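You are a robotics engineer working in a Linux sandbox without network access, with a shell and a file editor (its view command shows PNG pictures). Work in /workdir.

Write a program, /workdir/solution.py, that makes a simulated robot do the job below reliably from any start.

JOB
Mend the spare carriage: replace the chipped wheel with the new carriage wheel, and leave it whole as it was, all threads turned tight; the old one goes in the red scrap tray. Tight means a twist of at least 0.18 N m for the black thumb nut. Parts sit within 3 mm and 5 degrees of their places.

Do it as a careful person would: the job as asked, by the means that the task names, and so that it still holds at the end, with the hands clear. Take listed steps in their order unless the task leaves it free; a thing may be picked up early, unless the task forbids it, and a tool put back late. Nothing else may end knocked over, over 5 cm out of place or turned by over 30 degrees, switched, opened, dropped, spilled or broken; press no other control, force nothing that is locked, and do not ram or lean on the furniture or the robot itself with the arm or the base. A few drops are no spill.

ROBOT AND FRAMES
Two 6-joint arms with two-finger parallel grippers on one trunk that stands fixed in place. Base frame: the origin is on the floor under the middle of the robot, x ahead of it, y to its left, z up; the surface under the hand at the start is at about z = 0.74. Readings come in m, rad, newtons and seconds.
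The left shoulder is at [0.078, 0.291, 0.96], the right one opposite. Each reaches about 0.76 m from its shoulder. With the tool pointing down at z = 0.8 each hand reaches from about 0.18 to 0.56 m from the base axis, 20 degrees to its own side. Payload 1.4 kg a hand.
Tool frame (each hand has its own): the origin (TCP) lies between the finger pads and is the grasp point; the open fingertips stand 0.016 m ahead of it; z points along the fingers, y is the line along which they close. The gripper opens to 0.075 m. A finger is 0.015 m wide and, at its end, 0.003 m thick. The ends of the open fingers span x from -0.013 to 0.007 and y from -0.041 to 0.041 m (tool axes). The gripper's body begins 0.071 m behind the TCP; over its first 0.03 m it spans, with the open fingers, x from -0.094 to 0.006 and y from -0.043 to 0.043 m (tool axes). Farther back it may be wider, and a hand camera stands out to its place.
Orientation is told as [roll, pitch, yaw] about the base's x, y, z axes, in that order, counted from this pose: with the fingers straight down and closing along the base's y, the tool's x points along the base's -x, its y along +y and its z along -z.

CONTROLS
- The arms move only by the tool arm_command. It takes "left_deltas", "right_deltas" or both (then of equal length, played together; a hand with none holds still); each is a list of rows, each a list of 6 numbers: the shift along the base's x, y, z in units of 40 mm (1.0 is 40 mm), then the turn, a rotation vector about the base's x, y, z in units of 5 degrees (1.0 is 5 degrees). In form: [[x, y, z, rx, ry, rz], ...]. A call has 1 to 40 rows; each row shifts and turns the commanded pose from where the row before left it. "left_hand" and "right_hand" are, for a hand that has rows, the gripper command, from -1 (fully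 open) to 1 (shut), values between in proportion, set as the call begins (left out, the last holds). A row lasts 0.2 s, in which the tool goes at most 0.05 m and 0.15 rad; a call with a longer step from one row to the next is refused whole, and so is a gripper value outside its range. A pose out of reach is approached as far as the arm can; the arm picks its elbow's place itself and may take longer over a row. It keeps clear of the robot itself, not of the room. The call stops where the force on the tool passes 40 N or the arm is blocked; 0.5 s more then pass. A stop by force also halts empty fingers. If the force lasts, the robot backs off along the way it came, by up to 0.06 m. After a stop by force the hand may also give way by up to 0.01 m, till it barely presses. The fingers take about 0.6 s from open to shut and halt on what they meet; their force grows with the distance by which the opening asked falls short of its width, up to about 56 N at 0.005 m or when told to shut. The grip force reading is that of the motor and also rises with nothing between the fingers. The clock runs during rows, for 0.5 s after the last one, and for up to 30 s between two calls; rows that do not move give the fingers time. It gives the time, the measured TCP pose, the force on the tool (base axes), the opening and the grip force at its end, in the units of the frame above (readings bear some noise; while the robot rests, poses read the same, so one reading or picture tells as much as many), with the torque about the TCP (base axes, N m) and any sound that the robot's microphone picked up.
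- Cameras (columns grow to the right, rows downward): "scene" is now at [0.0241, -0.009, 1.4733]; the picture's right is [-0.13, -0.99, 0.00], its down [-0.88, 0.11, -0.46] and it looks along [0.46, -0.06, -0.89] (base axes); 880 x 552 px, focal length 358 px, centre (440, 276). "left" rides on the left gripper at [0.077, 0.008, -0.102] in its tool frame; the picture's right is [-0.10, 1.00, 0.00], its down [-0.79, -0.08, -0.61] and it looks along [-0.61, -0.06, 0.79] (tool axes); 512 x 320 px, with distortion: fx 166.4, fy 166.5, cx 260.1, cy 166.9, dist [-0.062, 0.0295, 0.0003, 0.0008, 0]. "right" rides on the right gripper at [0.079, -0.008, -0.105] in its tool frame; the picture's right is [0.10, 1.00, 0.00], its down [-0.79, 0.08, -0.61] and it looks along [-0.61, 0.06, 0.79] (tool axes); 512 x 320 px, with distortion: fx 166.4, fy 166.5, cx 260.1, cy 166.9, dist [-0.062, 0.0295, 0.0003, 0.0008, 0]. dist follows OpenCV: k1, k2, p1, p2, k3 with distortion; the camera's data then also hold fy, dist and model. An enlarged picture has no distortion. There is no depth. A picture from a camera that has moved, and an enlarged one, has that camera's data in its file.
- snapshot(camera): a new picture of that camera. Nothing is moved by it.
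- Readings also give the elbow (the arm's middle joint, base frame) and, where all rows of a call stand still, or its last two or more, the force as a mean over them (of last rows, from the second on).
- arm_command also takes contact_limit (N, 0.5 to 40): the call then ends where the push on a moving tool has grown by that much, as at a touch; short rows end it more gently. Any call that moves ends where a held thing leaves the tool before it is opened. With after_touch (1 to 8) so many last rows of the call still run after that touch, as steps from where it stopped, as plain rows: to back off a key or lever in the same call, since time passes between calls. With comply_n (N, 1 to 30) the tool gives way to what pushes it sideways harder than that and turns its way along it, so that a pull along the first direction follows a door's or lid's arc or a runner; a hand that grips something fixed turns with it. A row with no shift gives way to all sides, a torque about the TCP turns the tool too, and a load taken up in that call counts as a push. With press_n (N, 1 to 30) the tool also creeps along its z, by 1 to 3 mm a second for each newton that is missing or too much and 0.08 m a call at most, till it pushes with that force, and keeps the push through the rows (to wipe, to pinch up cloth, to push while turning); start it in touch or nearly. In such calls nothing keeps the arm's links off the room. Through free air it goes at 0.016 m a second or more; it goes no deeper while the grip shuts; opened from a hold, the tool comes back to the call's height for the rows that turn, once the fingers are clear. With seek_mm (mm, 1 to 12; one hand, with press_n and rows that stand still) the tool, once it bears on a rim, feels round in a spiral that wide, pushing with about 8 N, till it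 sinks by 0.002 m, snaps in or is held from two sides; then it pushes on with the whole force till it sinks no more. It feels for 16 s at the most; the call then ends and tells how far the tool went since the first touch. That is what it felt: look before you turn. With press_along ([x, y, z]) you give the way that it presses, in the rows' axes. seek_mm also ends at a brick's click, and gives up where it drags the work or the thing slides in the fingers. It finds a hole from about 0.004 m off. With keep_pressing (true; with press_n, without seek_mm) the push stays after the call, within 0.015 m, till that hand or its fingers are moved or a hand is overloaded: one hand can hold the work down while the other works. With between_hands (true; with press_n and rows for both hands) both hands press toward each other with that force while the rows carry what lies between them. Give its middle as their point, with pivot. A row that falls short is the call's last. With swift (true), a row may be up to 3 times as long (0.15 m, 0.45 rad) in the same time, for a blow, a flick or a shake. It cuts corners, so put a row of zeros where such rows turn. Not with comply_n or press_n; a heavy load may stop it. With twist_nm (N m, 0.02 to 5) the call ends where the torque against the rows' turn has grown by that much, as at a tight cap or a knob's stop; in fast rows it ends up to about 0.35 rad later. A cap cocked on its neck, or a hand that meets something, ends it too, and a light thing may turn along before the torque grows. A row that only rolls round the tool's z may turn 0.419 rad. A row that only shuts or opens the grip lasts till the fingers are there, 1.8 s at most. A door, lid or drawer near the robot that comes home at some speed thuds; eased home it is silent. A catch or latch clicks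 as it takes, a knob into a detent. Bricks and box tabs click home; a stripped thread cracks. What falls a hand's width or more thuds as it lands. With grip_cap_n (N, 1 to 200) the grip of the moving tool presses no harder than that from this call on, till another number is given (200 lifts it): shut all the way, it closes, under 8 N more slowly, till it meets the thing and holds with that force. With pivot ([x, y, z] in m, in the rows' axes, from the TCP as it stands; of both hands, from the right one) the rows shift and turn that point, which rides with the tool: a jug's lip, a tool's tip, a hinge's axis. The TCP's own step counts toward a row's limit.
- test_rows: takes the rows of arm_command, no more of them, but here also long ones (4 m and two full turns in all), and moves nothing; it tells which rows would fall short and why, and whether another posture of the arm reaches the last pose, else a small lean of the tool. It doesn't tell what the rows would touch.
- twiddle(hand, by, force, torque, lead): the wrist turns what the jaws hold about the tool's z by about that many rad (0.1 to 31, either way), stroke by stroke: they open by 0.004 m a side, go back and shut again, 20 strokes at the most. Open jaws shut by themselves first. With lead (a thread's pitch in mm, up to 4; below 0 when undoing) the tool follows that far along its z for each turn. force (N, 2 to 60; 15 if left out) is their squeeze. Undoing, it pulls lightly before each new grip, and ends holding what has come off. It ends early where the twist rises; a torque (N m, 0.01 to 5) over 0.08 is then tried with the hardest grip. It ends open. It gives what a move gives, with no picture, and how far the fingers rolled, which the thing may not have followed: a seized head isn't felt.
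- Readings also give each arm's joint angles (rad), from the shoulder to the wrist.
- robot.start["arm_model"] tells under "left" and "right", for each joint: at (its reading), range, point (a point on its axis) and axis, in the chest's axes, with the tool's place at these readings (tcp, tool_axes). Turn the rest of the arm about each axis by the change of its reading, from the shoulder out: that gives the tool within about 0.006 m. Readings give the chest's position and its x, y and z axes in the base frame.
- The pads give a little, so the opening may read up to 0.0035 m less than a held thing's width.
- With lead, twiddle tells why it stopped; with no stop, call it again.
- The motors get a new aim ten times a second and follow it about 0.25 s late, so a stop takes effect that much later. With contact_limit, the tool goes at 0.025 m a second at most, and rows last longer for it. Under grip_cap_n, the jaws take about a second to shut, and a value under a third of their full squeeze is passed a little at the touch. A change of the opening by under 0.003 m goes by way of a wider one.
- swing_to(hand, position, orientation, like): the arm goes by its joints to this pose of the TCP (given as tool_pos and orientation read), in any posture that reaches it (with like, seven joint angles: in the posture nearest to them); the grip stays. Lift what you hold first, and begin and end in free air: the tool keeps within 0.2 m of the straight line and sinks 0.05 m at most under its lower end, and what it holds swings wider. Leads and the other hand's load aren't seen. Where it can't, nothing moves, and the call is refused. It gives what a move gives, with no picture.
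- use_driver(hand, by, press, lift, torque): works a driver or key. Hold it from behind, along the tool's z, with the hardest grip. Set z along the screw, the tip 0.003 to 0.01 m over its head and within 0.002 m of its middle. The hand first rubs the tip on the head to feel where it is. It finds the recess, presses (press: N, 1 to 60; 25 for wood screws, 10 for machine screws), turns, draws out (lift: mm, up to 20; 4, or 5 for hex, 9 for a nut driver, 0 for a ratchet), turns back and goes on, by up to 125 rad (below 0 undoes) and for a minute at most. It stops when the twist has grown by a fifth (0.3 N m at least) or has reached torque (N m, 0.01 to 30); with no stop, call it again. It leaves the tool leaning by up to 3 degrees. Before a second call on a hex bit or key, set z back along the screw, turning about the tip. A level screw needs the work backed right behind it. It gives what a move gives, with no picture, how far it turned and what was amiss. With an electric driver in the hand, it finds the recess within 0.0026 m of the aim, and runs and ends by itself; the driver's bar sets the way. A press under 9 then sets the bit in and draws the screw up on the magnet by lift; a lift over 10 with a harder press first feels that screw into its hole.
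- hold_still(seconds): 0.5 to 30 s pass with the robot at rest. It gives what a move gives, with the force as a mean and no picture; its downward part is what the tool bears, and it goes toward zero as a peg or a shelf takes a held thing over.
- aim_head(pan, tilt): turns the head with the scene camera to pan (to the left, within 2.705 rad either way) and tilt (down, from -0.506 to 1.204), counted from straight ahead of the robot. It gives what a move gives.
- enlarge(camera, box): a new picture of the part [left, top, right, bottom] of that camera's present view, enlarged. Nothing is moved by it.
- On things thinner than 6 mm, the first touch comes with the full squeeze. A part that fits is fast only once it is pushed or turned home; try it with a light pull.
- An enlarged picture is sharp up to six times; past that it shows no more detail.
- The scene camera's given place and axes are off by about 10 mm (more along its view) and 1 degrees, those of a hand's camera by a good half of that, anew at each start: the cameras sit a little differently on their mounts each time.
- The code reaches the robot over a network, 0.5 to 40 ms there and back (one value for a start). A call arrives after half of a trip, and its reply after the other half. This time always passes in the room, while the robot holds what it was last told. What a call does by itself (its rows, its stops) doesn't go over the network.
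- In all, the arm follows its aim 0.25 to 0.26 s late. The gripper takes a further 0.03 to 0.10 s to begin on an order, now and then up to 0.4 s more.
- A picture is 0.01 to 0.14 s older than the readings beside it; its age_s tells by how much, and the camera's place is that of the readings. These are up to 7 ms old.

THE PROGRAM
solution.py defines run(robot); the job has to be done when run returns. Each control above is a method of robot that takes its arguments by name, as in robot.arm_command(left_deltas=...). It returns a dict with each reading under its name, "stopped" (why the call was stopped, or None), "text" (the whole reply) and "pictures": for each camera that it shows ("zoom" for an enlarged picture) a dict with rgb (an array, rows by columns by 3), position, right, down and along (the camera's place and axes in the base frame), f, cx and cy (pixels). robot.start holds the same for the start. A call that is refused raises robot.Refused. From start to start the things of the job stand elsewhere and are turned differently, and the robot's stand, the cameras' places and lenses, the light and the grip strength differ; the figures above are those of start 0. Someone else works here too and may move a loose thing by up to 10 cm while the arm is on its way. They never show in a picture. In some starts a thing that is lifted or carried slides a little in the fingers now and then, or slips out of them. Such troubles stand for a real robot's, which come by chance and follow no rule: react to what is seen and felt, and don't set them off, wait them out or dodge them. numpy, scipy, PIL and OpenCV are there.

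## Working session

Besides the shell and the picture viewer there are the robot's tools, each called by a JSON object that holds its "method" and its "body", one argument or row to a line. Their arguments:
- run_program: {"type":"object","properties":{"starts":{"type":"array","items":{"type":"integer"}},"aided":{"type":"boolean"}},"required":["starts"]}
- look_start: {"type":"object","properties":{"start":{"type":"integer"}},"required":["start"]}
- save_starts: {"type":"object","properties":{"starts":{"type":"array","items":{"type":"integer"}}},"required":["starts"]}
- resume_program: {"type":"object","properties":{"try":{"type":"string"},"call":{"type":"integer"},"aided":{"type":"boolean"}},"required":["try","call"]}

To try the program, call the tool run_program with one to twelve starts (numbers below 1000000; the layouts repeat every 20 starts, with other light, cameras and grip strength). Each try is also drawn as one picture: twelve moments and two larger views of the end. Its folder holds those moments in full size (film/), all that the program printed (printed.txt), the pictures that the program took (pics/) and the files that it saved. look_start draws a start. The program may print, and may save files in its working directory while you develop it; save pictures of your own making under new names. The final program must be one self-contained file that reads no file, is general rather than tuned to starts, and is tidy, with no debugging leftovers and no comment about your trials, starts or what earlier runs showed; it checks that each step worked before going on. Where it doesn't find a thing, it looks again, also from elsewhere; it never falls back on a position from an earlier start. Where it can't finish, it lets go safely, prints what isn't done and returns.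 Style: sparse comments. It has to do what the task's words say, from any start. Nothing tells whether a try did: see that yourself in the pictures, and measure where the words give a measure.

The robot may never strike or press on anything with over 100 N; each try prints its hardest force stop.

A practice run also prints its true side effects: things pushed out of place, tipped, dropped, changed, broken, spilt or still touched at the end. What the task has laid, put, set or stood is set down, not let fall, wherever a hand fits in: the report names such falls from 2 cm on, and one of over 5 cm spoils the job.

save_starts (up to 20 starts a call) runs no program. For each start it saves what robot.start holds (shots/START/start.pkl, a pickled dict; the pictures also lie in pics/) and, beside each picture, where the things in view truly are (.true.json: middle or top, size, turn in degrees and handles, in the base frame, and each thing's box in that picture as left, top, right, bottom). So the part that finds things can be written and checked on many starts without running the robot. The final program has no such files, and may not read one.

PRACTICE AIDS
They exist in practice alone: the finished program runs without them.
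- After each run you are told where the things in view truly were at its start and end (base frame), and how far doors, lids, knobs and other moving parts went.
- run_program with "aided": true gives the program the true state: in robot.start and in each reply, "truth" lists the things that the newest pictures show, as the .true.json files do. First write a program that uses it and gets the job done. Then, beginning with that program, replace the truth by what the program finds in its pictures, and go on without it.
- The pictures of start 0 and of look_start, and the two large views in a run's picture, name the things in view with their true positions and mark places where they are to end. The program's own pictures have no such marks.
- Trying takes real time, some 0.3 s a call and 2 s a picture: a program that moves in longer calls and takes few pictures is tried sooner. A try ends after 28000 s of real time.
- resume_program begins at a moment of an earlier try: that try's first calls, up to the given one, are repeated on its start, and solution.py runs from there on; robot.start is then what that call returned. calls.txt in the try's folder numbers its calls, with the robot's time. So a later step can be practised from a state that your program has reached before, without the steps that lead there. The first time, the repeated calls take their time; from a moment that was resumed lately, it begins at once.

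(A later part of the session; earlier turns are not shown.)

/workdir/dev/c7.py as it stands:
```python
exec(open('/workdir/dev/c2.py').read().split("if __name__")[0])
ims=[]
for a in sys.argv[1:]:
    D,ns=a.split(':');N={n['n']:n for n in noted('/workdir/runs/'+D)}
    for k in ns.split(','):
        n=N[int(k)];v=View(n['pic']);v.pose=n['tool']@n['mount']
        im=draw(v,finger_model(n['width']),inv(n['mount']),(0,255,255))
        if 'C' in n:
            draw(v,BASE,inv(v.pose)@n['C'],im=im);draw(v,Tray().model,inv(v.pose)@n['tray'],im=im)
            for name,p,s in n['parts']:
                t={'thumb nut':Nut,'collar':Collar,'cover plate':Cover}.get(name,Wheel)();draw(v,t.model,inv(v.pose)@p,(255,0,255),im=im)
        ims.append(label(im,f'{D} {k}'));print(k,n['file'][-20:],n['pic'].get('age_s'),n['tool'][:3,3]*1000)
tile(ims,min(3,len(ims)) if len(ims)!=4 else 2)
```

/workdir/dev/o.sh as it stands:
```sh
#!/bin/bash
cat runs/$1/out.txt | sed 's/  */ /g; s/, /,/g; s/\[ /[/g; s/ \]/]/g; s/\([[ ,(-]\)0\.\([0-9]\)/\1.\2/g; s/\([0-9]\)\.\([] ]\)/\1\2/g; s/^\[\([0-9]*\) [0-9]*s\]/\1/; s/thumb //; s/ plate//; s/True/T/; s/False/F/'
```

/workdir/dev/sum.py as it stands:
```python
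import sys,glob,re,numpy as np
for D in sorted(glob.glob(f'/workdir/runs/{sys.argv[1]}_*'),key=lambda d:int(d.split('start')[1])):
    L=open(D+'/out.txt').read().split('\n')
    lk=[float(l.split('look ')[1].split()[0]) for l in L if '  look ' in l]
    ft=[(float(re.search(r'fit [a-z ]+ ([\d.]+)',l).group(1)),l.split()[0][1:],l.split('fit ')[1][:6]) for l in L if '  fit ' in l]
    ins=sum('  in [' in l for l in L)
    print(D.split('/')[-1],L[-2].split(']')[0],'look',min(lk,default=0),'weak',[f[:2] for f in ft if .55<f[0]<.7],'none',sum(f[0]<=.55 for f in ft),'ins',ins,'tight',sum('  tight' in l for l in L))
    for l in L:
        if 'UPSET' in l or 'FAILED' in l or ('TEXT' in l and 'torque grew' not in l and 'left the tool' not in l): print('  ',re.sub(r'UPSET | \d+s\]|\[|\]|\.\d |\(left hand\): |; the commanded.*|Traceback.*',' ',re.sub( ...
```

```bash
cd /workdir && cat src/d_things.py src/e_bench.py src/f_plan.py
```

```text
PINS = [(58 * a, 36 * b) for a in (-1, 1) for b in (-1, 1)]
STUDS = [(-50, 0), (50, 0)]
BASE = ([Solid(0, 0, 94.9, 65, 8, 0, 17.6, 't'), Solid(0, 0, 69.6, 45.7, 8, 17.6, 25.4, 'ob', 1)]
        + [disc(84 * a, 54 * b, r, 18.5, 18.5, 't', sign)
           for a in (-1, 1) for b in (-1, 1) for r, sign in ((3.5, 0), (1.3, 1))]
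        + [disc(*p, 4, 25, 54, '') for p in PINS]
        + [disc(*p, r, 25, top, '') for p in STUDS for r, top in ((4, 70), (7, 46))])
CELL = 0.004
GRID = np.dstack([*np.mgrid[0.16:0.84:CELL, -0.36:0.66:CELL], np.full((170, 255), TABLE)])


def dark(r, g, b):
    grey = (r < 1.25 * b + 0.02) & (b < 1.5 * r + 0.02)
    return np.where(grey, np.clip(1.8 - 0.53 * (r + g + b), 0, 1), 0)


def blue(r, g, b):
    return (b > 1.4 * r) & (b > 1.15 * g)


def brass(r, g, b):
    glaring = (g > 0.95 * r) & (r > 1.2 * b) & (r + g > 2.6)
    return (r > 1.8 * b) & (g > 1.5 * b) | glaring


def rust(r, g, b):
    return (r > 1.8 * b) & (r > 1.35 * g) & (g > 1.15 * b)


def red(r, g, b):
    return (r > 1.8 * g) & (r > 1.8 * b)


def ring(place, r, z):
    return apply(place, [np.array([r * np.cos(a), r * np.sin(a), z]) * MM for a in range(44)])


class Thing:
    """Something on the table, with its frame's origin in the middle of its underside.

    half: half its size; mark: radius and height of a ring that shows its tint (both in mm).
    width, low: what the jaws close on, and how high over the underside their tips stay.
    turns, lies: the headings and tilts that a search tries.
    """
    turns, lies = (0,), (0.3, 0.6, 0.9, 1.25, np.pi / 2)

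    def __init__(self, seat=None):
        self.seat, self.seated, self.pose = seat, seat is not None, None
        self.model, self.round = self.shape(0, 0, 0), len(self.turns) == 1

    def box(self, place, margin=0.0):
        return apply(place, corners(UP * self.half[2] * MM, np.array(self.half) * MM + margin))

    def middle(self, place):
        return apply(place, UP * self.half[2] * MM)

    def stature(self, lie):
        """Height of the middle over the floor at a tilt."""
        return (self.half[1] * np.sin(lie) + self.half[2] * abs(np.cos(lie))) * MM

    def shows(self, view, place):
        tints = view.tints(ring(place, *self.mark))
        return self.tint(*tints).sum() > 0.35 * np.isfinite(tints[0]).sum()

    def tumbles(self, place):
        floor = self.middle(place) - UP * self.stature(tilt(place))
        yaws = [0] if self.round else heading(place[:, 0]) + np.arange(-2, 3) * 0.17
        for lie, way, yaw in product(self.lies, np.arange(18) * np.pi / 9, yaws):
            R = turn(turn(UP * way) @ [lie, 0, 0]) @ turn(UP * yaw)
            yield pose(R, floor + UP * self.stature(lie) - R[:, 2] * self.half[2] * MM)

    def rated(self, view, T, quality, doubt=0.0):
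        """A fit, with its quality lowered where the colour is wrong or little is in sight."""
        hidden = 1 - len(view.edges(self.model, T)[0]) / max(len(outline(self.model, inv(T)[:3, 3])[0]), 1)
        return T, quality - doubt - 0.2 * (not self.shows(view, view.pose @ T)) - max(hidden + 3 * doubt - 0.68, 0)

    def tumbled_fits(self, view, guess):
        guesses = [moved(T, T[:3, 3] * k) for T in inv(view.pose) @ list(self.tumbles(guess)) for k in (-0.07, 0, 0.07)]
        scale, spread = view.f / abs(guesses[1][2, 3]), [0.015] * 3 + [0.2] * 3
        small = view.shrunk(int(np.clip(scale * self.half[1] * MM / 28, 1, 4)))
        starts = small.scan(self.model, guesses, min(0.024 * scale * small.f / view.f, 54), 60)
        for T in starts:
            yield refine([(view, self.model)], refine([(small, self.model)], T, T, spread, (5, 3))[0], T, spread)

    def fit(self, view, guess, held=False):
        """The pose near a guess at which a close picture shows this thing, or None."""
        prior, spread = inv(view.pose) @ guess, [0.004 if held else 0.01] * 3
        guesses = [moved(prior @ spun(a), prior[:3, 3] * k) for k in (-0.08, -0.04, 0, 0.04, 0.08)
                   for a in ((0,) if self.round else (-0.12, 0, 0.12))]
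        reach = min(view.f * 0.013 / abs(prior[2, 3]), 90)
        T, quality = locate(view, self.model, prior, spread + [0.003, 0.003, 0.2], reach, guesses)
        tilted = refine([(view, self.model)], T, prior, spread + [0.2] * 3, (14, 10, 8, 6, 4, 3, 2, 2))
        fits = [self.rated(view, T, quality), self.rated(view, *tilted, 0.12)]
        if best_of(fits)[1] < 0.75 and self.lies and not held:
            fits += [self.rated(view, *fit, 0.14) for fit in self.tumbled_fits(view, guess)]
        T, rating = best_of(fits)
        dbg('   fit', self.name, round(rating, 2), between(guess, view.pose @ T) * 1000, self.shows(view, view.pose @ T))
        return view.pose @ T @ spun(self.round * heading((inv(T) @ prior)[:, 0])) if rating > 0.56 else None

    def spot(self, view, ground=GRID, spread=(0.02, 0.02, 0.004, 0.005, 0.005, 1), least=0.5):
        """Places where a wide picture shows such a thing, with their quality, the best first."""
        mask = self.tint(*view.tints(ground + UP * self.mark[1] * MM)).astype(np.float32)
        size = max(self.mark[0], 7) * MM / CELL
        score = cv2.GaussianBlur(mask, (0, 0), 0.8 * size) - cv2.GaussianBlur(mask, (0, 0), 2 * size)
        peaks = (score == cv2.dilate(score, np.ones((7, 7)))) & (score > max(0.08, 0.25 * score.max()))
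        found = []
        for p in ground[peaks][np.argsort(-score[peaks])][:60 if self.round else 8]:
            guesses = [inv(view.pose) @ spun(a, p) for a in self.turns]
            reach = view.f * (0.012 + 2 * spread[2]) / guesses[0][2, 3]
            T, quality = locate(view, self.model, guesses[0], spread, reach, guesses)
            if quality > least and self.shows(view, view.pose @ T):
                found.append((view.pose @ T, quality))
        return sorted(found, key=lambda fit: -fit[1])


class Nut(Thing):
    name, half, mark, tint = 'thumb nut', (14, 14, 8.5), (10, 12), staticmethod(dark)
    width, low, hover, lies = 0.0265, 0.003, 0.022, Thing.lies + (2.0, 2.6, np.pi)

    @staticmethod
    def shape(x, y, z):
        return [disc(x, y, 13.05, z, z + 3, 'b', 1), disc(x, y, 14.05, z + 3, z + 15.2, 's', 1),
                disc(x, y, 13.65, z + 15.2, z + 15.2, 'n'), Dome(x, y, z + 14.95, 13.9, 2.45),
                disc(x, y, 4.2, z, z + 3, 't', 1)]


class Collar(Thing):
    name, half, mark, tint = 'collar', (11, 11, 4.5), (8, 9), staticmethod(brass)
    width, low, hover = 0.021, 0.002, 0.028

    @staticmethod
    def shape(x, y, z):
        return [disc(x, y, 11, z, z + 9), disc(x, y, 4.45, z, z + 9, 't')]


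class Wheel(Thing):
    name, half, mark, tint = 'new wheel', (19.5, 19.5, 7), (13, 14), staticmethod(dark)
    width, low, hover = 0.0375, 0.002, 0.031

    @staticmethod
    def shape(x, y, z):
        return [disc(x, y, 19.4, z + 2, z + 12.1, 'ob'), disc(x, y, 8, z, z + 14, 't')]

    def shows(self, view, place):
        hub, tyre = (view.tints(ring(place, r, 14)) for r in (6, 13))
        return (hub > 1.6 * tyre).sum() > 0.35 * np.isfinite(hub + tyre).sum()


class ChippedWheel(Wheel):
    name, mark, tint, shows = 'chipped wheel', (6.3, 14), staticmethod(rust), Thing.shows


class Cover(Thing):
    name, half, mark, tint = 'cover plate', (68, 45, 15), (5, 28.8), staticmethod(blue)
    width, low, hover = 0.0156, 0.009, 0.034
    lies, turns = (0.15, 0.3, 0.45, 0.6, 0.8), np.radians([0, 15, 30, 45, 60, 75, 90, -75, -60, -45, -30, -15])

    @staticmethod
    def shape(x, y, z):
        return ([Solid(x, y, 67.9, 44.85, 8, z, z + 6, 'ob'), Solid(x, y, 13.7, 7.76, 2, z + 6, z + 28.8)]
                + [disc(x + a, y + b, 5.1, z + 6, z + 6, 't', 1) for a, b in PINS])


class Tray(Thing):
    name, half, mark, tint, turns = 'scrap tray', (55, 65, 15), (35, 15), staticmethod(red), Cover.turns
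    lies = ()
    walls = ([Solid(0, 0, 55, 65, 9, 0, 4)] + [Solid(53 * a, 0, 2, 63, 2, 0, 30) for a in (-1, 1)]
             + [Solid(0, 63 * a, 53, 2, 2, 0, 30) for a in (-1, 1)])

    @staticmethod
    def shape(x, y, z):
        return [Solid(x, y, 54.2, 64.2, 9, z + 2, z + 29.2)]

    def holds(self, part):
        return (np.abs((inv(self.pose) @ part.pose)[:3, 3]) < [0.04, 0.05, 0.02]).all()


class Carriage(Thing):
    name, half, mark, tint, turns = 'carriage', (95, 65, 25), (5, 75.8), staticmethod(blue), Cover.turns

    def __init__(self):
        self.nuts, self.collars = [Nut((*p, 62)) for p in STUDS], [Collar((*p, 53)) for p in STUDS]
        self.cover, self.wheels = Cover((0, 0, 47)), [Wheel((*p, 32)) for p in PINS]
        self.parts = [*self.nuts, *self.collars, self.cover, *self.wheels]
        super().__init__()

    def shape(self, *_):
        return BASE + [solid for part in self.parts if part.seated for solid in part.shape(*part.seat)]

    def seat_of(self, part):
        return self.pose @ pose(p=np.array(part.seat) * MM)

    def seats(self, part, rise=0.002):
        if part.seat is None:
            return False
        seat = self.seat_of(part)
        return apart(seat, part.pose) < 0.003 and -0.003 < part.pose[2, 3] - seat[2, 3] < rise and tilt(part.pose) < 0.07

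    def under(self, place):
        return BASE[0].distance((inv(self.pose) @ place)[:3, 3]) < 0


DECK = Solid(-100, 0, 290, 470, 20, 0, 100)


class Bench:
    """What stands where on the table."""

    def __init__(self, robot, arm):
        self.robot, self.arm, self.head_error = robot, arm, np.eye(4)
        self.carriage, self.spare, self.tray = Carriage(), Wheel(), Tray()
        self.carriage.parts.append(self.spare)
        self.room, self.clutter, self.blocked = None, None, []

    def views(self):
        for pan, nod, half in ((0.25, 1.03, 0.68), (0.75, 1.1, 0.5), (0.15, 1.1, 0.4), (-0.25, 0.95, 0.5)):
            self.robot.aim_head(pan=pan, tilt=nod)
            view = close_up(self.robot, 'scene', np.array([[-half, 0, 1], [half, 0, 1]]))
            view.pose = self.head_error @ view.pose
            yield view

    def survey(self):
        carriage = self.carriage
        for view in self.views():
            if carriage.pose is None and not self.find_carriage(view):
                continue
            for thing in (self.spare, self.tray):
                if thing.pose is None:
                    thing.pose = next((place for place, quality in thing.spot(view)
                                       if quality > 0.8 and apart(place, carriage.pose) > 0.08), None)
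            if self.room is None:
                self.chart(view)
            if self.spare.pose is not None and self.tray.pose is not None:
                return
        raise Failed('the ' + next(t.name for t in (carriage, self.spare, self.tray) if t.pose is None) + ' was not found')

    def find_carriage(self, view):
        found = self.carriage.spot(view, spread=(0.03, 0.03, 0.015, 0.015, 0.015, 1))
        if not found or found[0][1] < 0.68:
            return False
        seen = found[0][0]
        if seen[:2, 0] @ (seen[:2, 3] - self.arm.base[:2]) < 0:
            seen = seen @ spun(np.pi)
        self.carriage.pose = spun(heading(seen[:, 0]), [*seen[:2, 3], TABLE])
        self.head_error = self.carriage.pose @ inv(seen)
        view.pose = self.head_error @ view.pose
        for part in self.carriage.parts:
            if part.seated:
                part.pose = self.carriage.seat_of(part)
        return True

    def chart(self, view):
        """Map the bare table round the carriage, and what else lies on it."""
        shades = cv2.GaussianBlur(np.log(np.dstack(view.tints(GRID)) + 0.1), (0, 0), 0.7)
        plain = cv2.morphologyEx(np.nan_to_num(shades), cv2.MORPH_GRADIENT, np.ones((3, 3))).max(2) < 0.11
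        plain &= np.isfinite(shades[..., 0])
        patches = cv2.connectedComponents(plain.astype(np.uint8), connectivity=4)[1]
        off = [thing.model[0].distance(apply(inv(thing.pose), GRID))
               for thing in (self.carriage, self.spare, self.tray) if thing.pose is not None]
        bare = patches == np.bincount(patches[plain & (np.abs(off[0] - 0.04) < 0.025)], minlength=1).argmax()
        self.room = cv2.distanceTransform(bare.astype(np.uint8), cv2.DIST_L2, 5) * CELL
        self.clutter = cv2.distanceTransform((~bare & (np.min(off, 0) > 0.025)).astype(np.uint8), cv2.DIST_L2, 5) * CELL

    def in_clutter(self, X):
        cell = np.clip(((X - GRID[0, 0])[..., :2] / CELL).round().astype(int), 0, np.array(GRID.shape[:2]) - 1)
        return self.clutter[cell[..., 0], cell[..., 1]]

    def risk(self, X):
        """A cost for sets of points over wide clutter, which may be tall."""
        return 0.1 * np.clip((TABLE + 3 * self.in_clutter(X) - X[..., 2]).max(-1), 0, 0.2)

    def other_at(self, thing, place):
        return any(part is not thing and part.shape is thing.shape and apart(part.pose, place) < 1.3 * MM * thing.half[0]
                   for part in self.carriage.parts)

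    def may_lie(self, thing, place):
        """Whether a thing would rest there, neither afloat nor inside another."""
        middle = thing.middle(place)
        tops = self.heights(np.vstack([ring(pose(p=middle), thing.half[1] * k, 0) for k in (0.5, 0.8, 1.1)]), thing, 1000)
        floor = middle[2] - thing.stature(tilt(place))
        return tops.min() - 0.011 < floor < tops.max() + 0.02 and not self.other_at(thing, place)

    def candidates(self, thing, view):
        """Places where a wide picture may show a thing that has strayed."""
        ground = np.dstack([GRID[..., :2], self.heights(GRID, thing, 1000)])
        found = sorted(thing.spot(view, ground, least=0.35), key=lambda fit: 1.5 * apart(fit[0], thing.pose) - fit[1])
        places = [place for place, _ in found if self.in_clutter(place[:3, 3]) < 0.015 and not self.other_at(thing, place)]
        return [place @ spun(np.pi * (place[:, 0] @ thing.pose[:, 0] < 0)) for place in places[:2]]

    def solids(self, without):
        others = [(part.pose, part.model) for part in self.carriage.parts if part is not without]
        return [(self.carriage.pose, BASE)] + [(self.tray.pose, Tray.walls)] * (without is not self.tray) + others

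    def heights(self, X, without=None, slope=3):
        """Height of what stands at or near each point, with a sloping skirt round every solid."""
        top = TABLE + 0.016 * (self.in_clutter(X) > 0) * (slope < 10)
        for place, solids in self.solids(without) + [(pose(p=self.arm.shift + UP * TABLE), [DECK])] * (slope < 10):
            local = apply(inv(place), X)
            for solid in solids:
                if solid.hides:
                    top = np.maximum(top, place[2, 3] + solid.z[1] - slope * np.maximum(solid.distance(local) - 0.002, 0))
        return top

    def berth(self, part):
        """A free place on the table, in easy reach, to put a part down."""
        carriage, cover = self.carriage, self.carriage.cover
        taken = [(thing.pose, thing) for thing in (*carriage.parts, self.tray) if thing is not part] + self.blocked
        if cover.seated and part is not cover:
            taken.append((self.berth(cover), cover))
        room = np.min([self.room] + [thing.model[0].distance(apply(inv(place), GRID)) for place, thing in taken], 0)
        lack = np.maximum((0.095 if part is cover else 0.047) - room, 0)
        stretch = np.abs(np.linalg.norm(GRID[..., :2] - self.arm.base[:2], axis=-1) - 0.35)
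        overhang = self.in_clutter(np.linspace(GRID, carriage.pose[:3, 3], 9)[:6] * 1.2 - 0.2 * self.arm.base).max(0)
        cost = (20 * lack + 3 * np.maximum(overhang - 0.015, 0) + 3 * np.maximum(stretch - 0.06, 0) + 3 * np.maximum(0.37 - GRID[..., 0], 0)
                + 0.5 * np.linalg.norm(GRID - carriage.pose[:3, 3], axis=-1) + 0.5 * np.abs(GRID[..., 1] - self.arm.base[1]))
        return pose(carriage.pose[:3, :3], GRID.reshape(-1, 3)[cost.argmin()])


CRUISE = TABLE + 0.13
LYING = 0.95


def hold_for(low, lean):
    """Pose of an upright part in the frame of a tool that grips it this low and with this lean."""
    R = attitude(0, lean)
    p = -R @ [0, 0, 0.008]
    p[2] = low - (FINGER[3:5] @ R[2]).min()
    return inv(pose(R, p))


class Planner:
    """Chooses tool poses that the arm reaches and that keep the hand clear of things."""

    def __init__(self, arm, bench):
        self.arm, self.bench, self.shunned = arm, bench, []

    def outward(self, place):
        return heading(place[:3, 3] - self.arm.base)

    def first_best(self, tools, costs, ease=0.03):
        costs = costs + [sum(0.01 * (np.abs(between(T, S)) < [0.015] * 3 + [0.2] * 3).all() for S in self.shunned)
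                         for T in tools]
        best = np.inf, None
        for k in np.argsort(costs):
            if costs[k] > min(best[0], 0.08):
                break
            bend = self.arm.bend(tools[k])
            cost = costs[k] + ease * max(0, 1.15 - bend)
            if bend > BENT and cost < best[0] and self.arm.bend(moved(tools[k], UP * 0.04)) > BENT:
                best = cost, tools[k]
        return best

    def tool_at(self, part, place, hold, spins=None):
        """Cost and pose of the best way round to have the part at this place."""
        if spins is None:
            spins = self.outward(place) - heading(place[:, 0]) + np.arange(-8, 9) * 0.24 if part.round else [0]
        tools = np.array([place @ spun(a) @ inv(hold) for a in spins])
        X = np.array([apply(T, self.arm.hull(part.width + 0.016)) for T in tools])
        sight = np.linspace(part.middle(place), (tools @ self.arm.mount)[:, :3, 3] + UP * 0.036, 16, axis=1)[:, 2:]
        crowding, hiding = (np.maximum((self.bench.heights(P, part) - P[..., 2]).max(1), 0) for P in (X, sight))
        costs = 2 * crowding + 0.3 * hiding + self.bench.risk(X) + 0.001 * (spins - np.mean(spins)) ** 2
        return self.first_best(tools, costs)

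    def hold_between(self, part, *places):
        """The best hold for a part that has to be at all these places; None where none suits."""
        best = 0.12, None
        for lean in sorted(np.arange(-0.52, 0.7, 0.06), key=lambda a: abs(a - 0.21)):
            cost, hold = 0.02 * (lean - 0.2) ** 2, hold_for(part.low, lean)
            for place in places:
                if cost < best[0]:
                    cost += self.tool_at(part, place, hold)[0]
            if cost < best[0]:
                best = cost, hold
        return best[1]

    def grasp(self, part, *targets):
        """The tool's pose to take a part with, and the hold to carry it by."""
        for places in (targets, [self.bench.berth(part)]):
            hold = self.hold_between(part, part.pose, *places)
            if hold is not None:
                return self.tool_at(part, part.pose, hold)[1], hold
        raise Failed(f'the hand does not get at the {part.name}')

    def righting(self, part):
        """The same for a part on its rim or head: taken with one lean and set down with another, it tips over."""
        lie, ways = tilt(part.pose), []
        place = spun(heading(-part.pose[:, 2]), part.middle(part.pose) - UP * part.stature(lie))
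        for side, lean in product((1, -1), np.arange(-0.56, 0.6, 0.14)):
            spins = np.arange(-6, 6) * 0.52 if lie > 2.7 else [np.pi * (side < 0)]
            cost, grasp = self.tool_at(part, place, hold_for(part.stature(lie) - 0.007, side * lean), spins)
            ways.append((cost - 0.015 * lie * lean, grasp, hold_for(part.stature(lie - lean - 0.62) - 0.006, -0.62 * side)))
        _, grasp, hold = min(ways, key=lambda way: way[0])
        if grasp is None:
            raise Failed(f'the hand does not get at the {part.name}')
        return grasp, hold

    def tool_in_tray(self, part, hold):
        """The tool pose that brings the part lowest in the tray; far off, that takes a tilt."""
        tray = self.bench.tray.pose
        rim = np.vstack([np.c_[part.model[0].P, np.full(len(part.model[0].P), z)] for z in (0, 0.012)])
        middle = part.middle(hold)
        hull = np.vstack([self.arm.hull(part.width + 0.008), apply(hold, rim)]) - middle
        hull = hull[hull[:, 2] > -0.16]
        spots = apply(tray, [(0.012 * x, 0.017 * y, 0) for x in range(-2, 3) for y in range(-2, 3)])
        spots = spots[np.linalg.norm(spots - self.arm.base, axis=1).argsort()[:14]]
        ways = [(lean, roll) for lean in np.arange(0.2, 1.1, 0.06) for roll in np.arange(-5, 6) * 0.36]
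        turns = np.array([attitude(self.outward(tray), lean) @ turn(UP * roll) for lean, roll in ways])
        X = (hull @ turns.transpose(0, 2, 1))[:, None] + spots[:, None]
        lift = (self.bench.heights(X, part) - X[..., 2]).max(2)
        tools = [pose(R, p + UP * z - R @ middle) for R, lifts in zip(turns, lift) for p, z in zip(spots, lifts)]
        costs = lift + 0.15 * np.linalg.norm(spots - tray[:3, 3], axis=1) + self.bench.risk(X + UP * 0.01)
        return self.first_best(tools, costs.ravel(), 0.008)[1]

    def viewpoint(self, place, swing=0.0):
        for lean in (0.25, 0.4, 0.55, 0.7, 0.85, 0.0):
            R = attitude(self.outward(place) + swing, lean)
            T = pose(R, np.r_[place[:2, 3], TABLE] - R[:, 2] * 0.16 / np.cos(lean))
            if self.arm.bend(T) > BENT + 0.1:
                return T
        raise Upset('a place is out of sight')

    def over(self, T):
        """The pose at cruising height over T, drawn in where the arm is too short."""
        top = moved(T, UP * max(0, CRUISE - T[2, 3]))
        drawn_in = (moved(top, turn(UP * self.outward(T)) @ [-d, 0, 0]) for d in np.arange(0, 0.08, 0.01))
        return next((P for P in drawn_in if self.arm.bend(P) > BENT), top)

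    def way_to(self, T):
        arm = self.arm
        if (np.abs(between(arm.tool, T)) < [0.015, 0.015, 1, 0.2, 0.2, 0.3]).all():
            return [T]
        ends = [self.over(arm.tool), self.over(T)]
        far, near = sorted((arm.joints_near(end, arm.zero) for end in ends), key=lambda q: q[2])
        middle = near + (far - near) * [0.5, 0.2, 0.2, 0.2, 0.5, 0.5]
        return [ends[0], self.over(arm.pose_at(middle)), ends[1], T]
```

```bash
cd /workdir && sed -i "s/fit \[a-z \]+ (\[\\\\d.\]+)/fit [a-z ]+ (-?[\\\\d.]+)/" dev/sum.py && grep -n "fit \[" dev/sum.py | cut -c1-120; bash dev/o.sh 019_start22 | head -50; cat dev/inject.py
```

```text
5:    ft=[(float(re.search(r'fit [a-z ]+ (-?[\d.]+)',l).group(1)),l.split()[0][1:],l.split('fit ')[1][:6]) for l in L if
0 STEP find the things
11 look .92 [11.9 -16.3 -.2 -14.6 13 38.8]
13 look .94 [-1.2 -2.6 .4 .7 -.9 -5.5]
15 look .94 [1.5 2 -.9 -4 -.7 5.7]
15 STEP take a nut off
17 look .95 [-.5 -1.9 1.2 1.7 -1.7 -5.2]
18 fit nut .86 [8.7 -5 -2.5 -701.3 -542.5 748.6] T
18 at nut F [466.8 139 799.5] err [3.7 -2.3 -5.1] tilt 0
18 UPSET the nut has moved
21 look .96 [-.4 0 -1.4 .2 2.1 -1.4]
22 fit nut .58 [-2.2 .8 6.9 -1.7 1.1 1.8] T
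22 at nut F [464.6 139.8 806.4] err [1.5 -1.5 1.8] tilt 0
24 look .77 [-.4 1.7 3.4 -5.4 4.6 -8]
25 fit nut .74 [3.7 -6.3 11.5 -688.2 -2120.8 230.1] T
25 at nut F [468.3 133.5 817.9] err [10.3 -10.8 -.3] tilt 0
25 UPSET the nut has moved
28 look .8 [-.5 -.3 -.3 .5 -.5 .5]
29 fit nut .75 [9.6 4.7 -4.9 .2 -.1 .3] T
29 at nut F [477.9 138.2 813] err [19.8 -6 -5.3] tilt 0
31 look .9 [.9 2.1 .7 -1.8 -1.2 8.7]
32 fit nut .81 [-19.6 5.9 -10.6 -2495.1 1811.2 71.6] T
33 look .88 [-.3 -.1 -.4 .3 .4 .2]
34 fit nut .96 [0 -.1 -.1 .4 -0 -.4] T
34 at nut T [458.3 144 802.3] err [.5 -.5 .6] tilt 0
34 UPSET the nut has moved
37 look .93 [-.2 -.1 -.6 1.4 -.6 -.3]
38 fit nut .95 [-.1 .1 -.1 .3 -.3 -.4] T
38 at nut T [458.1 144.1 802.2] err [.4 -.4 .5] tilt 0
40 look .95 [.8 -.6 .5 -3.4 -3.2 -2.2]
41 fit nut .76 [.1 -0 0 -.3 .2 -.5] T
41 at nut T [458.3 144.1 802.3] err [.6 -.5 .6] tilt 0
44 landed [-.2 .4 .5] [.7 -1 .5]
46 undo 0 .9 2.1 [-1.1 -.7 3.6] .0267
48 undo 1 1.5 1.6 [-1.5 .3 4.4] .027
50 undo 2 2.1 2.1 [-1.7 .3 4.6] .0264
52 undo 3 2.7 1.8 [-1.2 .7 5.7] .0258
54 undo 4 3.3 2.2 [-1.5 .9 6.3] .0264
56 undo 5 3.9 1.8 [-1.5 1.1 6.7] .027
58 undo 6 4.5 2.3 [-1.4 -.3 7.1] .0267
60 undo 7 5.1 2.3 [-1.3 .3 8.6] .0261
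62 undo 8 5.6 1.4 [-1.3 .6 8.3] .0261
64 undo 9 6.2 1.8 [-1.2 1.3 9.1] .0267
66 undo 10 6.8 1.9 [-1.3 .9 10.5] .027
68 undo 11 7.4 2.2 [-1.5 .1 9.9] .0264
70 undo 12 8.0 9.6 [-2.5 .5 19.2] .0258
71 pulled 21.36752478205375 [-.6 .2 -1.4]
71 gripped .0258
74 TEXT arm_command ['heard: thud'] None
75 UPSET INJECT nut 0 [-139.4 102 131]
75 UPSET injected

_travel=Job.travel
_S=dict(rng=None,done=set())
P_DROP,P_TILT=0.65,0.0
def _inj(self,T,width=None):
    A=self.arm
    if _S['rng'] is None: _S['rng']=np.random.default_rng(int(A.robot.start['pictures']['scene']['rgb'].sum())+SEED)
    rng=_S['rng']
    if self.held is not None:
        key=(id(self.held),bool(self.carriage.under(T)))
        if key not in _S['done']:
            _S['done'].add(key)
            if rng.random()<(.95 if isinstance(self.held,Cover) else P_DROP):
                path=A.led(A.route([*self.plan.way_to(T),T]))
                A.send(path[:int(len(path)*rng.uniform(.15,.95))]);here=A.tool;w=A.width;ang=0
                if not isinstance(self.held,Cover) and apart(here,self.carriage.pose)>.15 and rng.random()<P_TILT:
                    ang=rng.uniform(.7,1.1)
                    with suppress(Upset): A.move(moved(here@step([0,0,0,0,0,rng.uniform(-1,1)])@step([0,0,0,0,-ang,0]),UP*(TABLE+.1-here[2,3])))
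                A.grip(w+.012,2);A.grip(0,2)
                if ang: A.move(here)
                dbg('UPSET INJECT',self.held.name,round(ang,2),apply(inv(self.carriage.pose),here[:3,3])*1000)
                raise Upset('injected')
    _travel(self,T,width)
Job.travel=_inj
```

```bash
cd /workdir && cat dev/c23.py; cat dev/c24.py; python3 dev/c7.py 019_start22:18,22,25,41
```

```text
exec(open('/workdir/dev/c3.py').read().split("\nif __name__")[0])
import time
ims=[];Q=[]
def dbg(*a): Q.append(a[2])
for a in sys.argv[2:]:
  D,ns=a.split(':');D='/workdir/runs/'+D;N={n['n']:n for n in noted(D)};C=[n['C'] for n in N.values() if 'C' in n][0]
  for k in ns.split(','):
    n=N[int(k)];v=handview(n);name=[c for c in CL if sys.argv[1] in c][0];th=CL[name]()
    T=[t for t in n['truth'] if sys.argv[1] in t['name']];f=lambda t:apply(C@inv(carr(D)),t['centre'])
    t=min(T,key=lambda t:np.linalg.norm(v.pixel(apply(inv(v.pose),f(t)))-v.size/2))
    g=spun(heading(C[:,0]),f(t)-UP*th.stature(np.radians(t['tilt']))+[.004,.004,0]);t0=time.time()
    p=th.fit(v,g);im=np.clip(255*(v.rgb/255.)**.6,0,255).astype(np.uint8)
    if p is not None:
        X,u,nn,s=v.edges(th.model,inv(v.pose)@p);off,w=v.search(u,nn,s,2)
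        for uu,o,ww in zip(u,off,w): cv2.circle(im,tuple(int(a) for a in uu.round()),1,(0,255,0) if abs(o)<1.2 and ww>.5 else (255,255,0) if abs(o)<1.2 else (255,0,0),-1)
    print(k,Q[-1],t['tilt'],None if p is None else (round(np.degrees(tilt(p))),round(np.degrees(heading(p[:,2]))),((th.middle(p)-f(t))*1000).round()),f'{time.time()-t0:.1f}s')
    ims.append(label(im,k))
tile(ims,3)
exec(open('/workdir/dev/c3.py').read().split("\nif __name__")[0])
from multiprocessing import Pool
Q=[]
def dbg(*a): Q.append(a)
def bench_of(n,D):
    B=Bench(None,type('A',(),dict(shift=np.zeros(3))));B.carriage.pose=n['C'];B.tray.pose=n['tray'];B.clutter=np.zeros(GRID.shape[:2]);B.carriage.parts=[]
    for nm,p,s in n['parts']:
        t=CL[nm]();t.pose=p;t.seated=s;B.carriage.parts.append(t)
    return B
def one(D,only=None):
    N={n['n']:n for n in noted(D)};out=[];C=[n['C'] for n in N.values() if 'C' in n][0]
    for l in open(D+'/out.txt'):
        m=re.search(r'\[(\d+) .*  fit ([a-z ]+) (-?[\d.]+)',l)
        if not m or int(m[1]) not in N or only and int(m[1]) not in only: continue
        k,name=int(m[1]),m[2];n=N[k];v=handview(n);held=n['tag']=='held'
        if held: th=CL[name]();g=n['tool']@n['hold']
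        else:
            B=bench_of(n,D);off=lambda T:np.linalg.norm(v.pixel(apply(inv(v.pose),T[:3,3]))-v.size/2)
            th=B.tray if name=='scrap tray' else min((p for p in B.carriage.parts if p.name==name),key=lambda p:off(p.pose)+60*p.seated)
            g=n.get('guess',th.pose)
            if 'guess' not in n and off(g)>110:
                r=v.pose[:3,3]+np.linspace(.05,.5,400)[:,None]*(v.pose[:3,:3]@np.r_[(v.size/2-v.c)/v.f,1])
                r=r[np.argmax(r[:,2]<B.heights(r,th,1000)+th.half[2]*MM)];g=pose(C[:3,:3],r-UP*th.half[2]*MM)
            if n['held']: v.block(n['tool']@n['hold'],CL[n['held']]().model)
            if not th.seated:
                for a in B.solids(th): v.block(*a)
        p=th.fit(v,g,held);ok=p is not None and (held or B.may_lie(th,p))
        T=[(apply(C@inv(carr(D)),t['centre']),t['tilt']) for t in n['truth'] or [] if {'new wheel':'carriage wheel'}.get(name,name) in t['name'] and 'centre' in t]
        near=lambda P:min(((np.linalg.norm(th.middle(P)-t)*1000,a) for t,a in T),default=(999,0))
        out.append(dict(id=f'{D[-12:].replace("start","").strip("/s")}:{k}',name=name,held=held,old=float(m[3]),q=Q[-1][2],ok=ok,none=p is None,g=near(g),e=near(p) if p is not None else None,tilt=np.degrees(tilt(p)) if p is not None else 0,**(dict(v=v,p=p,th=th) if only else {})))
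    return out
if __name__=='__main__':
    with Pool(2) as P: R=sum(P.map(one,sorted(glob.glob(f'/workdir/runs/{sys.argv[1]}_*'))),[])
    for name in CL:
        for h in (0,1):
            q=[r['q'] for r in R if r['name']==name and r['held']==h and r['g'][0]<15]
            if q: print(name,h,len(q),np.percentile(q,[0,2,10,50]))
    f=lambda r:f"{r['id']} {r['name'][:3]} {r['old']}>{r['q']} g{r['g'][0]:.0f}"+(f" e{r['e'][0]:.0f} t{r['tilt']:.0f}/{r['e'][1]}" if r['e'] else f" t{r['g'][1]}")
    print('MISSED',' | '.join(f(r) for r in R if not r['ok'] and r['g'][0]<22).replace('0.','.'))
    print('FALSE',' | '.join(f(r) for r in R if r['ok'] and r['name']!='scrap tray' and (r['e'][0]>9 or min(abs(r['tilt']-r['e'][1]),abs(180-r['tilt']-r['e'][1])+99*('nut' in r['name']))>9)).replace('0.','.'))
18 22/pics/024_zoom.png 0.132 [455.24 142.56 858.61]
22 22/pics/028_zoom.png 0.11 [453.59 143.39 866.15]
25 22/pics/032_zoom.png 0.111 [423.66 162.99 842.67]
41 22/pics/052_zoom.png 0.118 [455.93 143.42 859.04]
```

```bash
cd /workdir && cat src/b_vision.py
```

```text
class Solid:
    """Upright prism with rounded corners, in mm.

    edges names the contours to match: t(op, or the face in sight), its o(uter) or n(ear) half, b(ottom), s(ides).
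    sign is 1 where the solid is darker than what lies behind it, -1 where lighter.
    """

    def __init__(self, x, y, hx, hy, r, z0, z1, edges='obs', sign=0):
        self.edges, self.sign, self.z, self.hides = edges, sign, np.array([z0, z1]) * MM, z1 > z0
        self.centre, self.core, self.radius = np.array([x, y]) * MM, np.array([hx - r, hy - r]) * MM, r * MM
        arc, *flat = int(np.clip(r * 0.9, 4, 14)), int((hx - r) / 1.5), int((hy - r) / 1.5)
        points, normals = [], []
        for k, (sx, sy) in enumerate(((1, 1), (-1, 1), (-1, -1), (1, -1))):
            corner = np.array([x + sx * (hx - r), y + sy * (hy - r)])
            for a in (k + (np.arange(arc) + 0.5) / arc) * np.pi / 2:
                normals.append(np.array([np.cos(a), np.sin(a)]))
                points.append(corner + r * normals[-1])
            n = np.array(((0, 1), (-1, 0), (0, -1), (1, 0))[k])
            length, count = 2 * ((hx, hy)[k % 2] - r), flat[k % 2]
            for i in range(count):
                normals.append(n)
                points.append(corner + r * n + np.array([-n[1], n[0]]) * length * (i + 0.5) / count)
        self.P, self.N = np.array(points) * MM, np.array(normals, float)
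        new = np.abs(self.N - np.roll(self.N, 1, 0)).sum(1) > 1e-6
        walls = np.c_[self.N, np.zeros(len(new)), (self.N * self.P).sum(1)][new]
        self.planes = np.vstack([walls, [0, 0, 1, self.z[1]], [0, 0, -1, -self.z[0]]])

    def samples(self, eye):
        facing = ((eye[:2] - self.P) * self.N).sum(1)
        along = np.c_[-self.N[:, 1], self.N[:, 0], 0 * facing]
        over, under = eye[2] > self.z[1], eye[2] < self.z[0]
        top = np.where((facing < 0) == over, 'o' in self.edges, 'n' in self.edges) | ('t' in self.edges and over)
        bottom = ((facing < 0) == under) & ('b' in self.edges) | ('t' in self.edges and under)
        X = [np.c_[self.P, 0 * facing + z][m] for z, m in zip(self.z, (bottom, top))]
        D = [along[bottom] * (-1 if under else 1), along[top] * (1 if over else -1)]
        n = int((self.z[1] - self.z[0]) / 0.002 + 0.3)
        if 's' in self.edges and n:
            after = np.roll(facing, -1)
            for i in np.nonzero(facing * after < 0)[0]:
                p = self.P[i] + (np.roll(self.P, -1, 0)[i] - self.P[i]) * facing[i] / (facing[i] - after[i])
                X.append(np.c_[np.tile(p, (n, 1)), np.linspace(*self.z, 2 * n + 1)[1::2]])
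                D.append(np.tile(UP * np.sign(facing[i]), (n, 1)))
        return np.vstack(X), np.vstack(D)

    def covers(self, eye, X):
        rate = (X - eye) @ self.planes[:, :3].T + 1e-12
        t = (self.planes[:, 3] + 0.0005 - self.planes[:, :3] @ eye) / rate
        enter, leave = np.where(rate < 0, t, 0).max(1), np.where(rate > 0, t, 9).min(1)
        return (enter < leave) & ((1 - enter) * np.linalg.norm(X - eye, axis=1) > 0.0025)

    def distance(self, X):
        """How far points lie outside the solid, seen from above."""
        return np.linalg.norm(np.maximum(np.abs(X[..., :2] - self.centre) - self.core, 0), axis=-1) - self.radius


def disc(x, y, r, z0, z1, edges='obs', sign=0):
    return Solid(x, y, r, r, r, z0, z1, edges, sign)


class Line:
    hides, sign = False, 1

    def __init__(self, a, b):
        length = np.linalg.norm(b - a)
        self.X = np.linspace(a, b, int(np.clip(length / 0.0006, 3, 24)) + 2)[1:-1]
        self.D = np.tile((b - a) / length, (len(self.X), 1))

    def samples(self, eye):
        return self.X, self.D


class Dome:
    """Upper half of a flattened ball, in mm."""
    hides, sign = False, 0

    def __init__(self, x, y, z, r, height):
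        self.centre, self.scale = np.array([x, y, z]) * MM, np.array([r, r, height]) * MM

    def samples(self, eye):
        e = (eye - self.centre) / self.scale
        side = np.cross(UP, e) / np.linalg.norm(e[:2])
        spokes = turn(np.linspace(0.07, 3.07, 30)[:, None] * e / np.linalg.norm(e)) @ side
        return self.centre + (e / (e @ e) + spokes * np.sqrt(abs(1 - 1 / (e @ e)))) * self.scale, np.cross(e, spokes) * self.scale


def outline(model, eye):
    found = [s.samples(eye) for s in model]
    X, D = (np.vstack(a) for a in zip(*found))
    owner = np.repeat(np.arange(len(model)), [len(x) for x, _ in found])
    seen = np.ones(len(X), bool)
    for k, s in enumerate(model):
        if s.hides:
            seen &= ~s.covers(eye, X) | (owner == k)
    return X[seen], D[seen], np.array([s.sign for s in model])[owner[seen]]


class View:
    """A picture without distortion. Poses named T lead from a model's frame to the camera's."""

    def __init__(self, picture):
        self.rgb = np.asarray(picture['rgb'])
        self.f, self.c = picture['f'], np.array([picture['cx'], picture['cy']]) - 0.5
        self.img = cv2.GaussianBlur(self.rgb.astype(np.float32), (0, 0), 0.8)
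        self.size = np.array(self.rgb.shape[1::-1])
        self.mask = np.zeros(self.rgb.shape[:2], np.uint8)
        self.pose = camera_pose(picture)
        self.blockers, self.channels = [], None

    def shrunk(self, k):
        small = copy(self)
        small.img = cv2.resize(self.img, None, fx=1 / k, fy=1 / k, interpolation=cv2.INTER_AREA)
        small.size, small.f, small.c = self.size // k, self.f / k, (self.c + 0.5) / k - 0.5
        small.mask, small.channels = self.mask[k // 2::k, k // 2::k], None
        return small

    def pixel(self, Y):
        return self.c + self.f * Y[..., :2] / np.maximum(Y[..., 2:], 1e-3)

    def hide(self, Y, grow=2):
        hull = cv2.convexHull(np.clip(self.pixel(Y), -9000, 9000).round().astype(np.int32))
        cv2.fillConvexPoly(self.mask, hull, 1)
        cv2.polylines(self.mask, [hull], True, 1, 2 * grow + 1)

    def block(self, place, solids):
        self.blockers += [(solid, inv(place) @ self.pose) for solid in solids if solid.hides]

    def colour(self, u):
        u = np.atleast_2d(u).astype(np.float32)
        return cv2.remap(self.img, u[..., 0], u[..., 1], cv2.INTER_LINEAR, borderMode=cv2.BORDER_REPLICATE)

    def tints(self, X):
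        """Red, green and blue at points of the room, as shares of the picture's median; nan where unseen."""
        u = self.pixel(apply(inv(self.pose), X))
        k = np.clip(u.round(), 0, self.size - 1).astype(int)
        seen = (np.abs(u - k) < 1).all(-1) & (self.mask[k[..., 1], k[..., 0]] == 0)
        return np.where(seen, np.moveaxis(self.img[k[..., 1], k[..., 0]], -1, 0) / np.median(self.img[::4, ::4]), np.nan)

    def edges(self, model, T, margin=3):
        X, D, sign = outline(model, inv(T)[:3, 3])
        Y = apply(T, X)
        u = self.pixel(Y)
        d = self.pixel(apply(T, X + 1e-4 * D)) - u
        d /= np.linalg.norm(d, axis=1)[:, None] + 1e-12
        k = np.clip(u, 0, self.size - 1).astype(int)
        ok = (Y[:, 2] > 0.02) & (u > margin).all(1) & (u < self.size - 1 - margin).all(1)
        ok &= self.mask[k[:, 1], k[:, 0]] == 0
        for solid, back in self.blockers:
            ok &= ~solid.covers(back[:3, 3], apply(back, Y))
        return X[ok], u[ok], np.c_[-d[:, 1], d[:, 0]][ok], sign[ok]

    def search(self, u, n, sign, reach):
        """Offset along n to the likeliest edge near each pixel u, and that edge's weight."""
        t = np.arange(-reach - 1.5, reach + 1.51, 0.5)
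        side = np.c_[-n[:, 1], n[:, 0]]
        profile = sum(self.colour((u + k * side)[:, None] + n[:, None] * t[:, None]) for k in (-1.2, 0, 1.2)) / 3
        slope = profile[:, 2:] - profile[:, :-2]
        size = np.sqrt((slope ** 2).mean(2) + 2 * slope.var(2)) * (sign[:, None] * slope.sum(2) >= 0)
        a, b, c, t = size[:, :-2], size[:, 1:-1], size[:, 2:], t[2:-2]
        score = np.sqrt(b) * np.exp(-0.75 * (t / reach) ** 2) * ((b >= a) & (b > c))
        best = np.arange(len(u)), score.argmax(1)
        a, b, c = a[best], b[best], c[best]
        offset = t[best[1]] + 0.5 * np.clip(0.5 * (a - c) / np.minimum(a - 2 * b + c, -1e-6), -1, 1)
        return offset, np.clip((b - 1.2) / 4, 0, 1) * (score[best] > 0)

    def match(self, model, T, reach):
        X, u, n, sign = self.edges(model, T)
        if not len(X):
            return np.zeros((0, 6)), np.zeros(0), np.zeros(0)
        Y = apply(T, X)
        g = (np.c_[n, -(n * Y[:, :2]).sum(1) / Y[:, 2]] * self.f / Y[:, 2:]) @ T[:3, :3]
        return (np.c_[g, np.cross(X, g)], *self.search(u, n, sign, reach))

    def edge_maps(self):
        if self.channels is None:
            log = np.log(cv2.GaussianBlur(self.img, (0, 0), 0.9) + 15)
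            gx, gy = (cv2.Sobel(log, -1, *d) / 8 for d in ((1, 0), (0, 1)))
            xx, xy, yy, sx, sy = (a.mean(2) for a in (gx * gx, gx * gy, gy * gy, gx, gy))
            maps = []
            for a in np.arange(16) * np.pi / 8:
                c, s = np.float32(np.cos(a)), np.float32(np.sin(a))
                across = np.abs(c * c * xx + 2 * c * s * xy + s * s * yy)
                m = np.clip((np.sqrt(across) - 1.5 * np.sqrt(np.abs(xx + yy - across))) / 0.04, 0, 1)
                m, rising = (m * 255).astype(np.uint8), c * sx + s * sy > 0
                maps.append([cv2.dilate(x, np.ones((5, 5))) for x in (m, m * rising, m * ~rising)])
            self.channels = np.pad(np.array(maps), ((0, 0), (0, 0), (1, 1), (1, 1)), constant_values=50)
        return self.channels

    def scan(self, model, guesses, reach, keep=3):
        """Slide each guessed outline over the picture; return the poses that cover most edges."""
        maps, shifts, found = self.edge_maps(), 3 * np.arange(-(reach // 3), reach // 3 + 1).astype(int), []
        for T in guesses:
            _, u, n, sign = self.edges(model, T, -reach)
            if len(u) < 12:
                continue
            some = slice(None, None, len(u) // 250 + 1)
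            u, n, sign = u[some].round().astype(int), n[some], sign[some]
            way = (np.arctan2(n[:, 1], n[:, 0]) / np.pi * 8).round().astype(int) % 16
            cols = np.clip(u[:, :1] + shifts + 1, 0, self.size[0] + 1)
            rows = np.clip(u[:, 1:] + shifts + 1, 0, self.size[1] + 1)
            score = maps[way[:, None, None], sign[:, None, None], rows[:, :, None], cols[:, None, :]].mean(0)
            j, i = np.unravel_index(score.argmax(), score.shape)
            a = np.r_[u.mean(0) - self.c, self.f]
            b = a + [shifts[i], shifts[j], 0]
            found.append((score[j, i], pose(turn(np.cross(a, b) / np.linalg.norm(a) / np.linalg.norm(b))) @ T))
        return [T for _, T in sorted(found, key=lambda f: -f[0])[:keep]]


def refine(sights, T, prior, spread, reaches=(8, 6, 4, 3, 2, 2)):
    """Fit one pose to the edges of (view, model) pairs; return it with the share of edges found."""
    W, quality = np.diag(1 / np.asarray(spread, float) ** 2), 0.0
    for reach in reaches:
        J, offset, weight = (np.concatenate(a) for a in zip(*(v.match(m, T, reach) for v, m in sights)))
        if len(offset) < 12:
            return T, 0.0
        change, pull = np.zeros(6), W @ between(np.eye(4), inv(T) @ prior)
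        for cut in (2 * reach, reach, 0.6 * reach, max(1.2, 0.4 * reach)):
            w = weight * np.clip(1 - ((offset - J @ change) / cut) ** 2, 0, 1) ** 2
            change = np.linalg.solve((J.T * w) @ J + W, J.T @ (w * offset) + pull)
        T = T @ step(change)
        quality = float((weight * (np.abs(offset - J @ change) < 1.2)).mean())
    return T, quality


def best_of(fits):
    return max(fits, key=lambda fit: fit[1], default=(None, 0.0))


def locate(view, model, prior, spread, reach, guesses=None, keep=3):
    starts = [prior] + view.scan(model, guesses or [prior], reach, keep)
    return best_of(refine([(view, model)], T, prior, spread) for T in starts)


def camera_pose(picture):
    axes = np.c_[picture['right'], picture['down'], picture['along']]
    return pose(Rotation.from_matrix(axes).as_matrix(), picture['position'])


def close_up(robot, camera, Y, border=6, most=5.5):
    """Enlarged picture of the points Y, given in the camera's frame."""
    lens = robot.start['pictures'][camera]
    size = np.array(lens['rgb'].shape[1::-1])
    ray = Y[:, :2] / np.maximum(Y[:, 2:], 0.02)
    k1, k2 = lens.get('dist', (0, 0))[:2]
    r2 = np.minimum((ray ** 2).sum(1, keepdims=True), 4)
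    u = np.clip(lens['f'] * ray * (1 + k1 * r2 + k2 * r2 ** 2) + [lens['cx'], lens['cy']], 0, size)
    half = size / 2 * np.clip(((np.ptp(u, axis=0) + 2 * border) / size).max(), 1 / most, 1)
    middle = np.clip((u.min(0) + u.max(0)) / 2, half, size - half)
    box = [int(round(a)) for a in np.r_[middle - half, middle + half]]
    return View(robot.enlarge(camera=camera, box=box)['pictures']['zoom'])


def corners(centre, half):
    return centre + np.array([(a, b, c) for a in (-1, 1) for b in (-1, 1) for c in (-1, 1)]) * half
```

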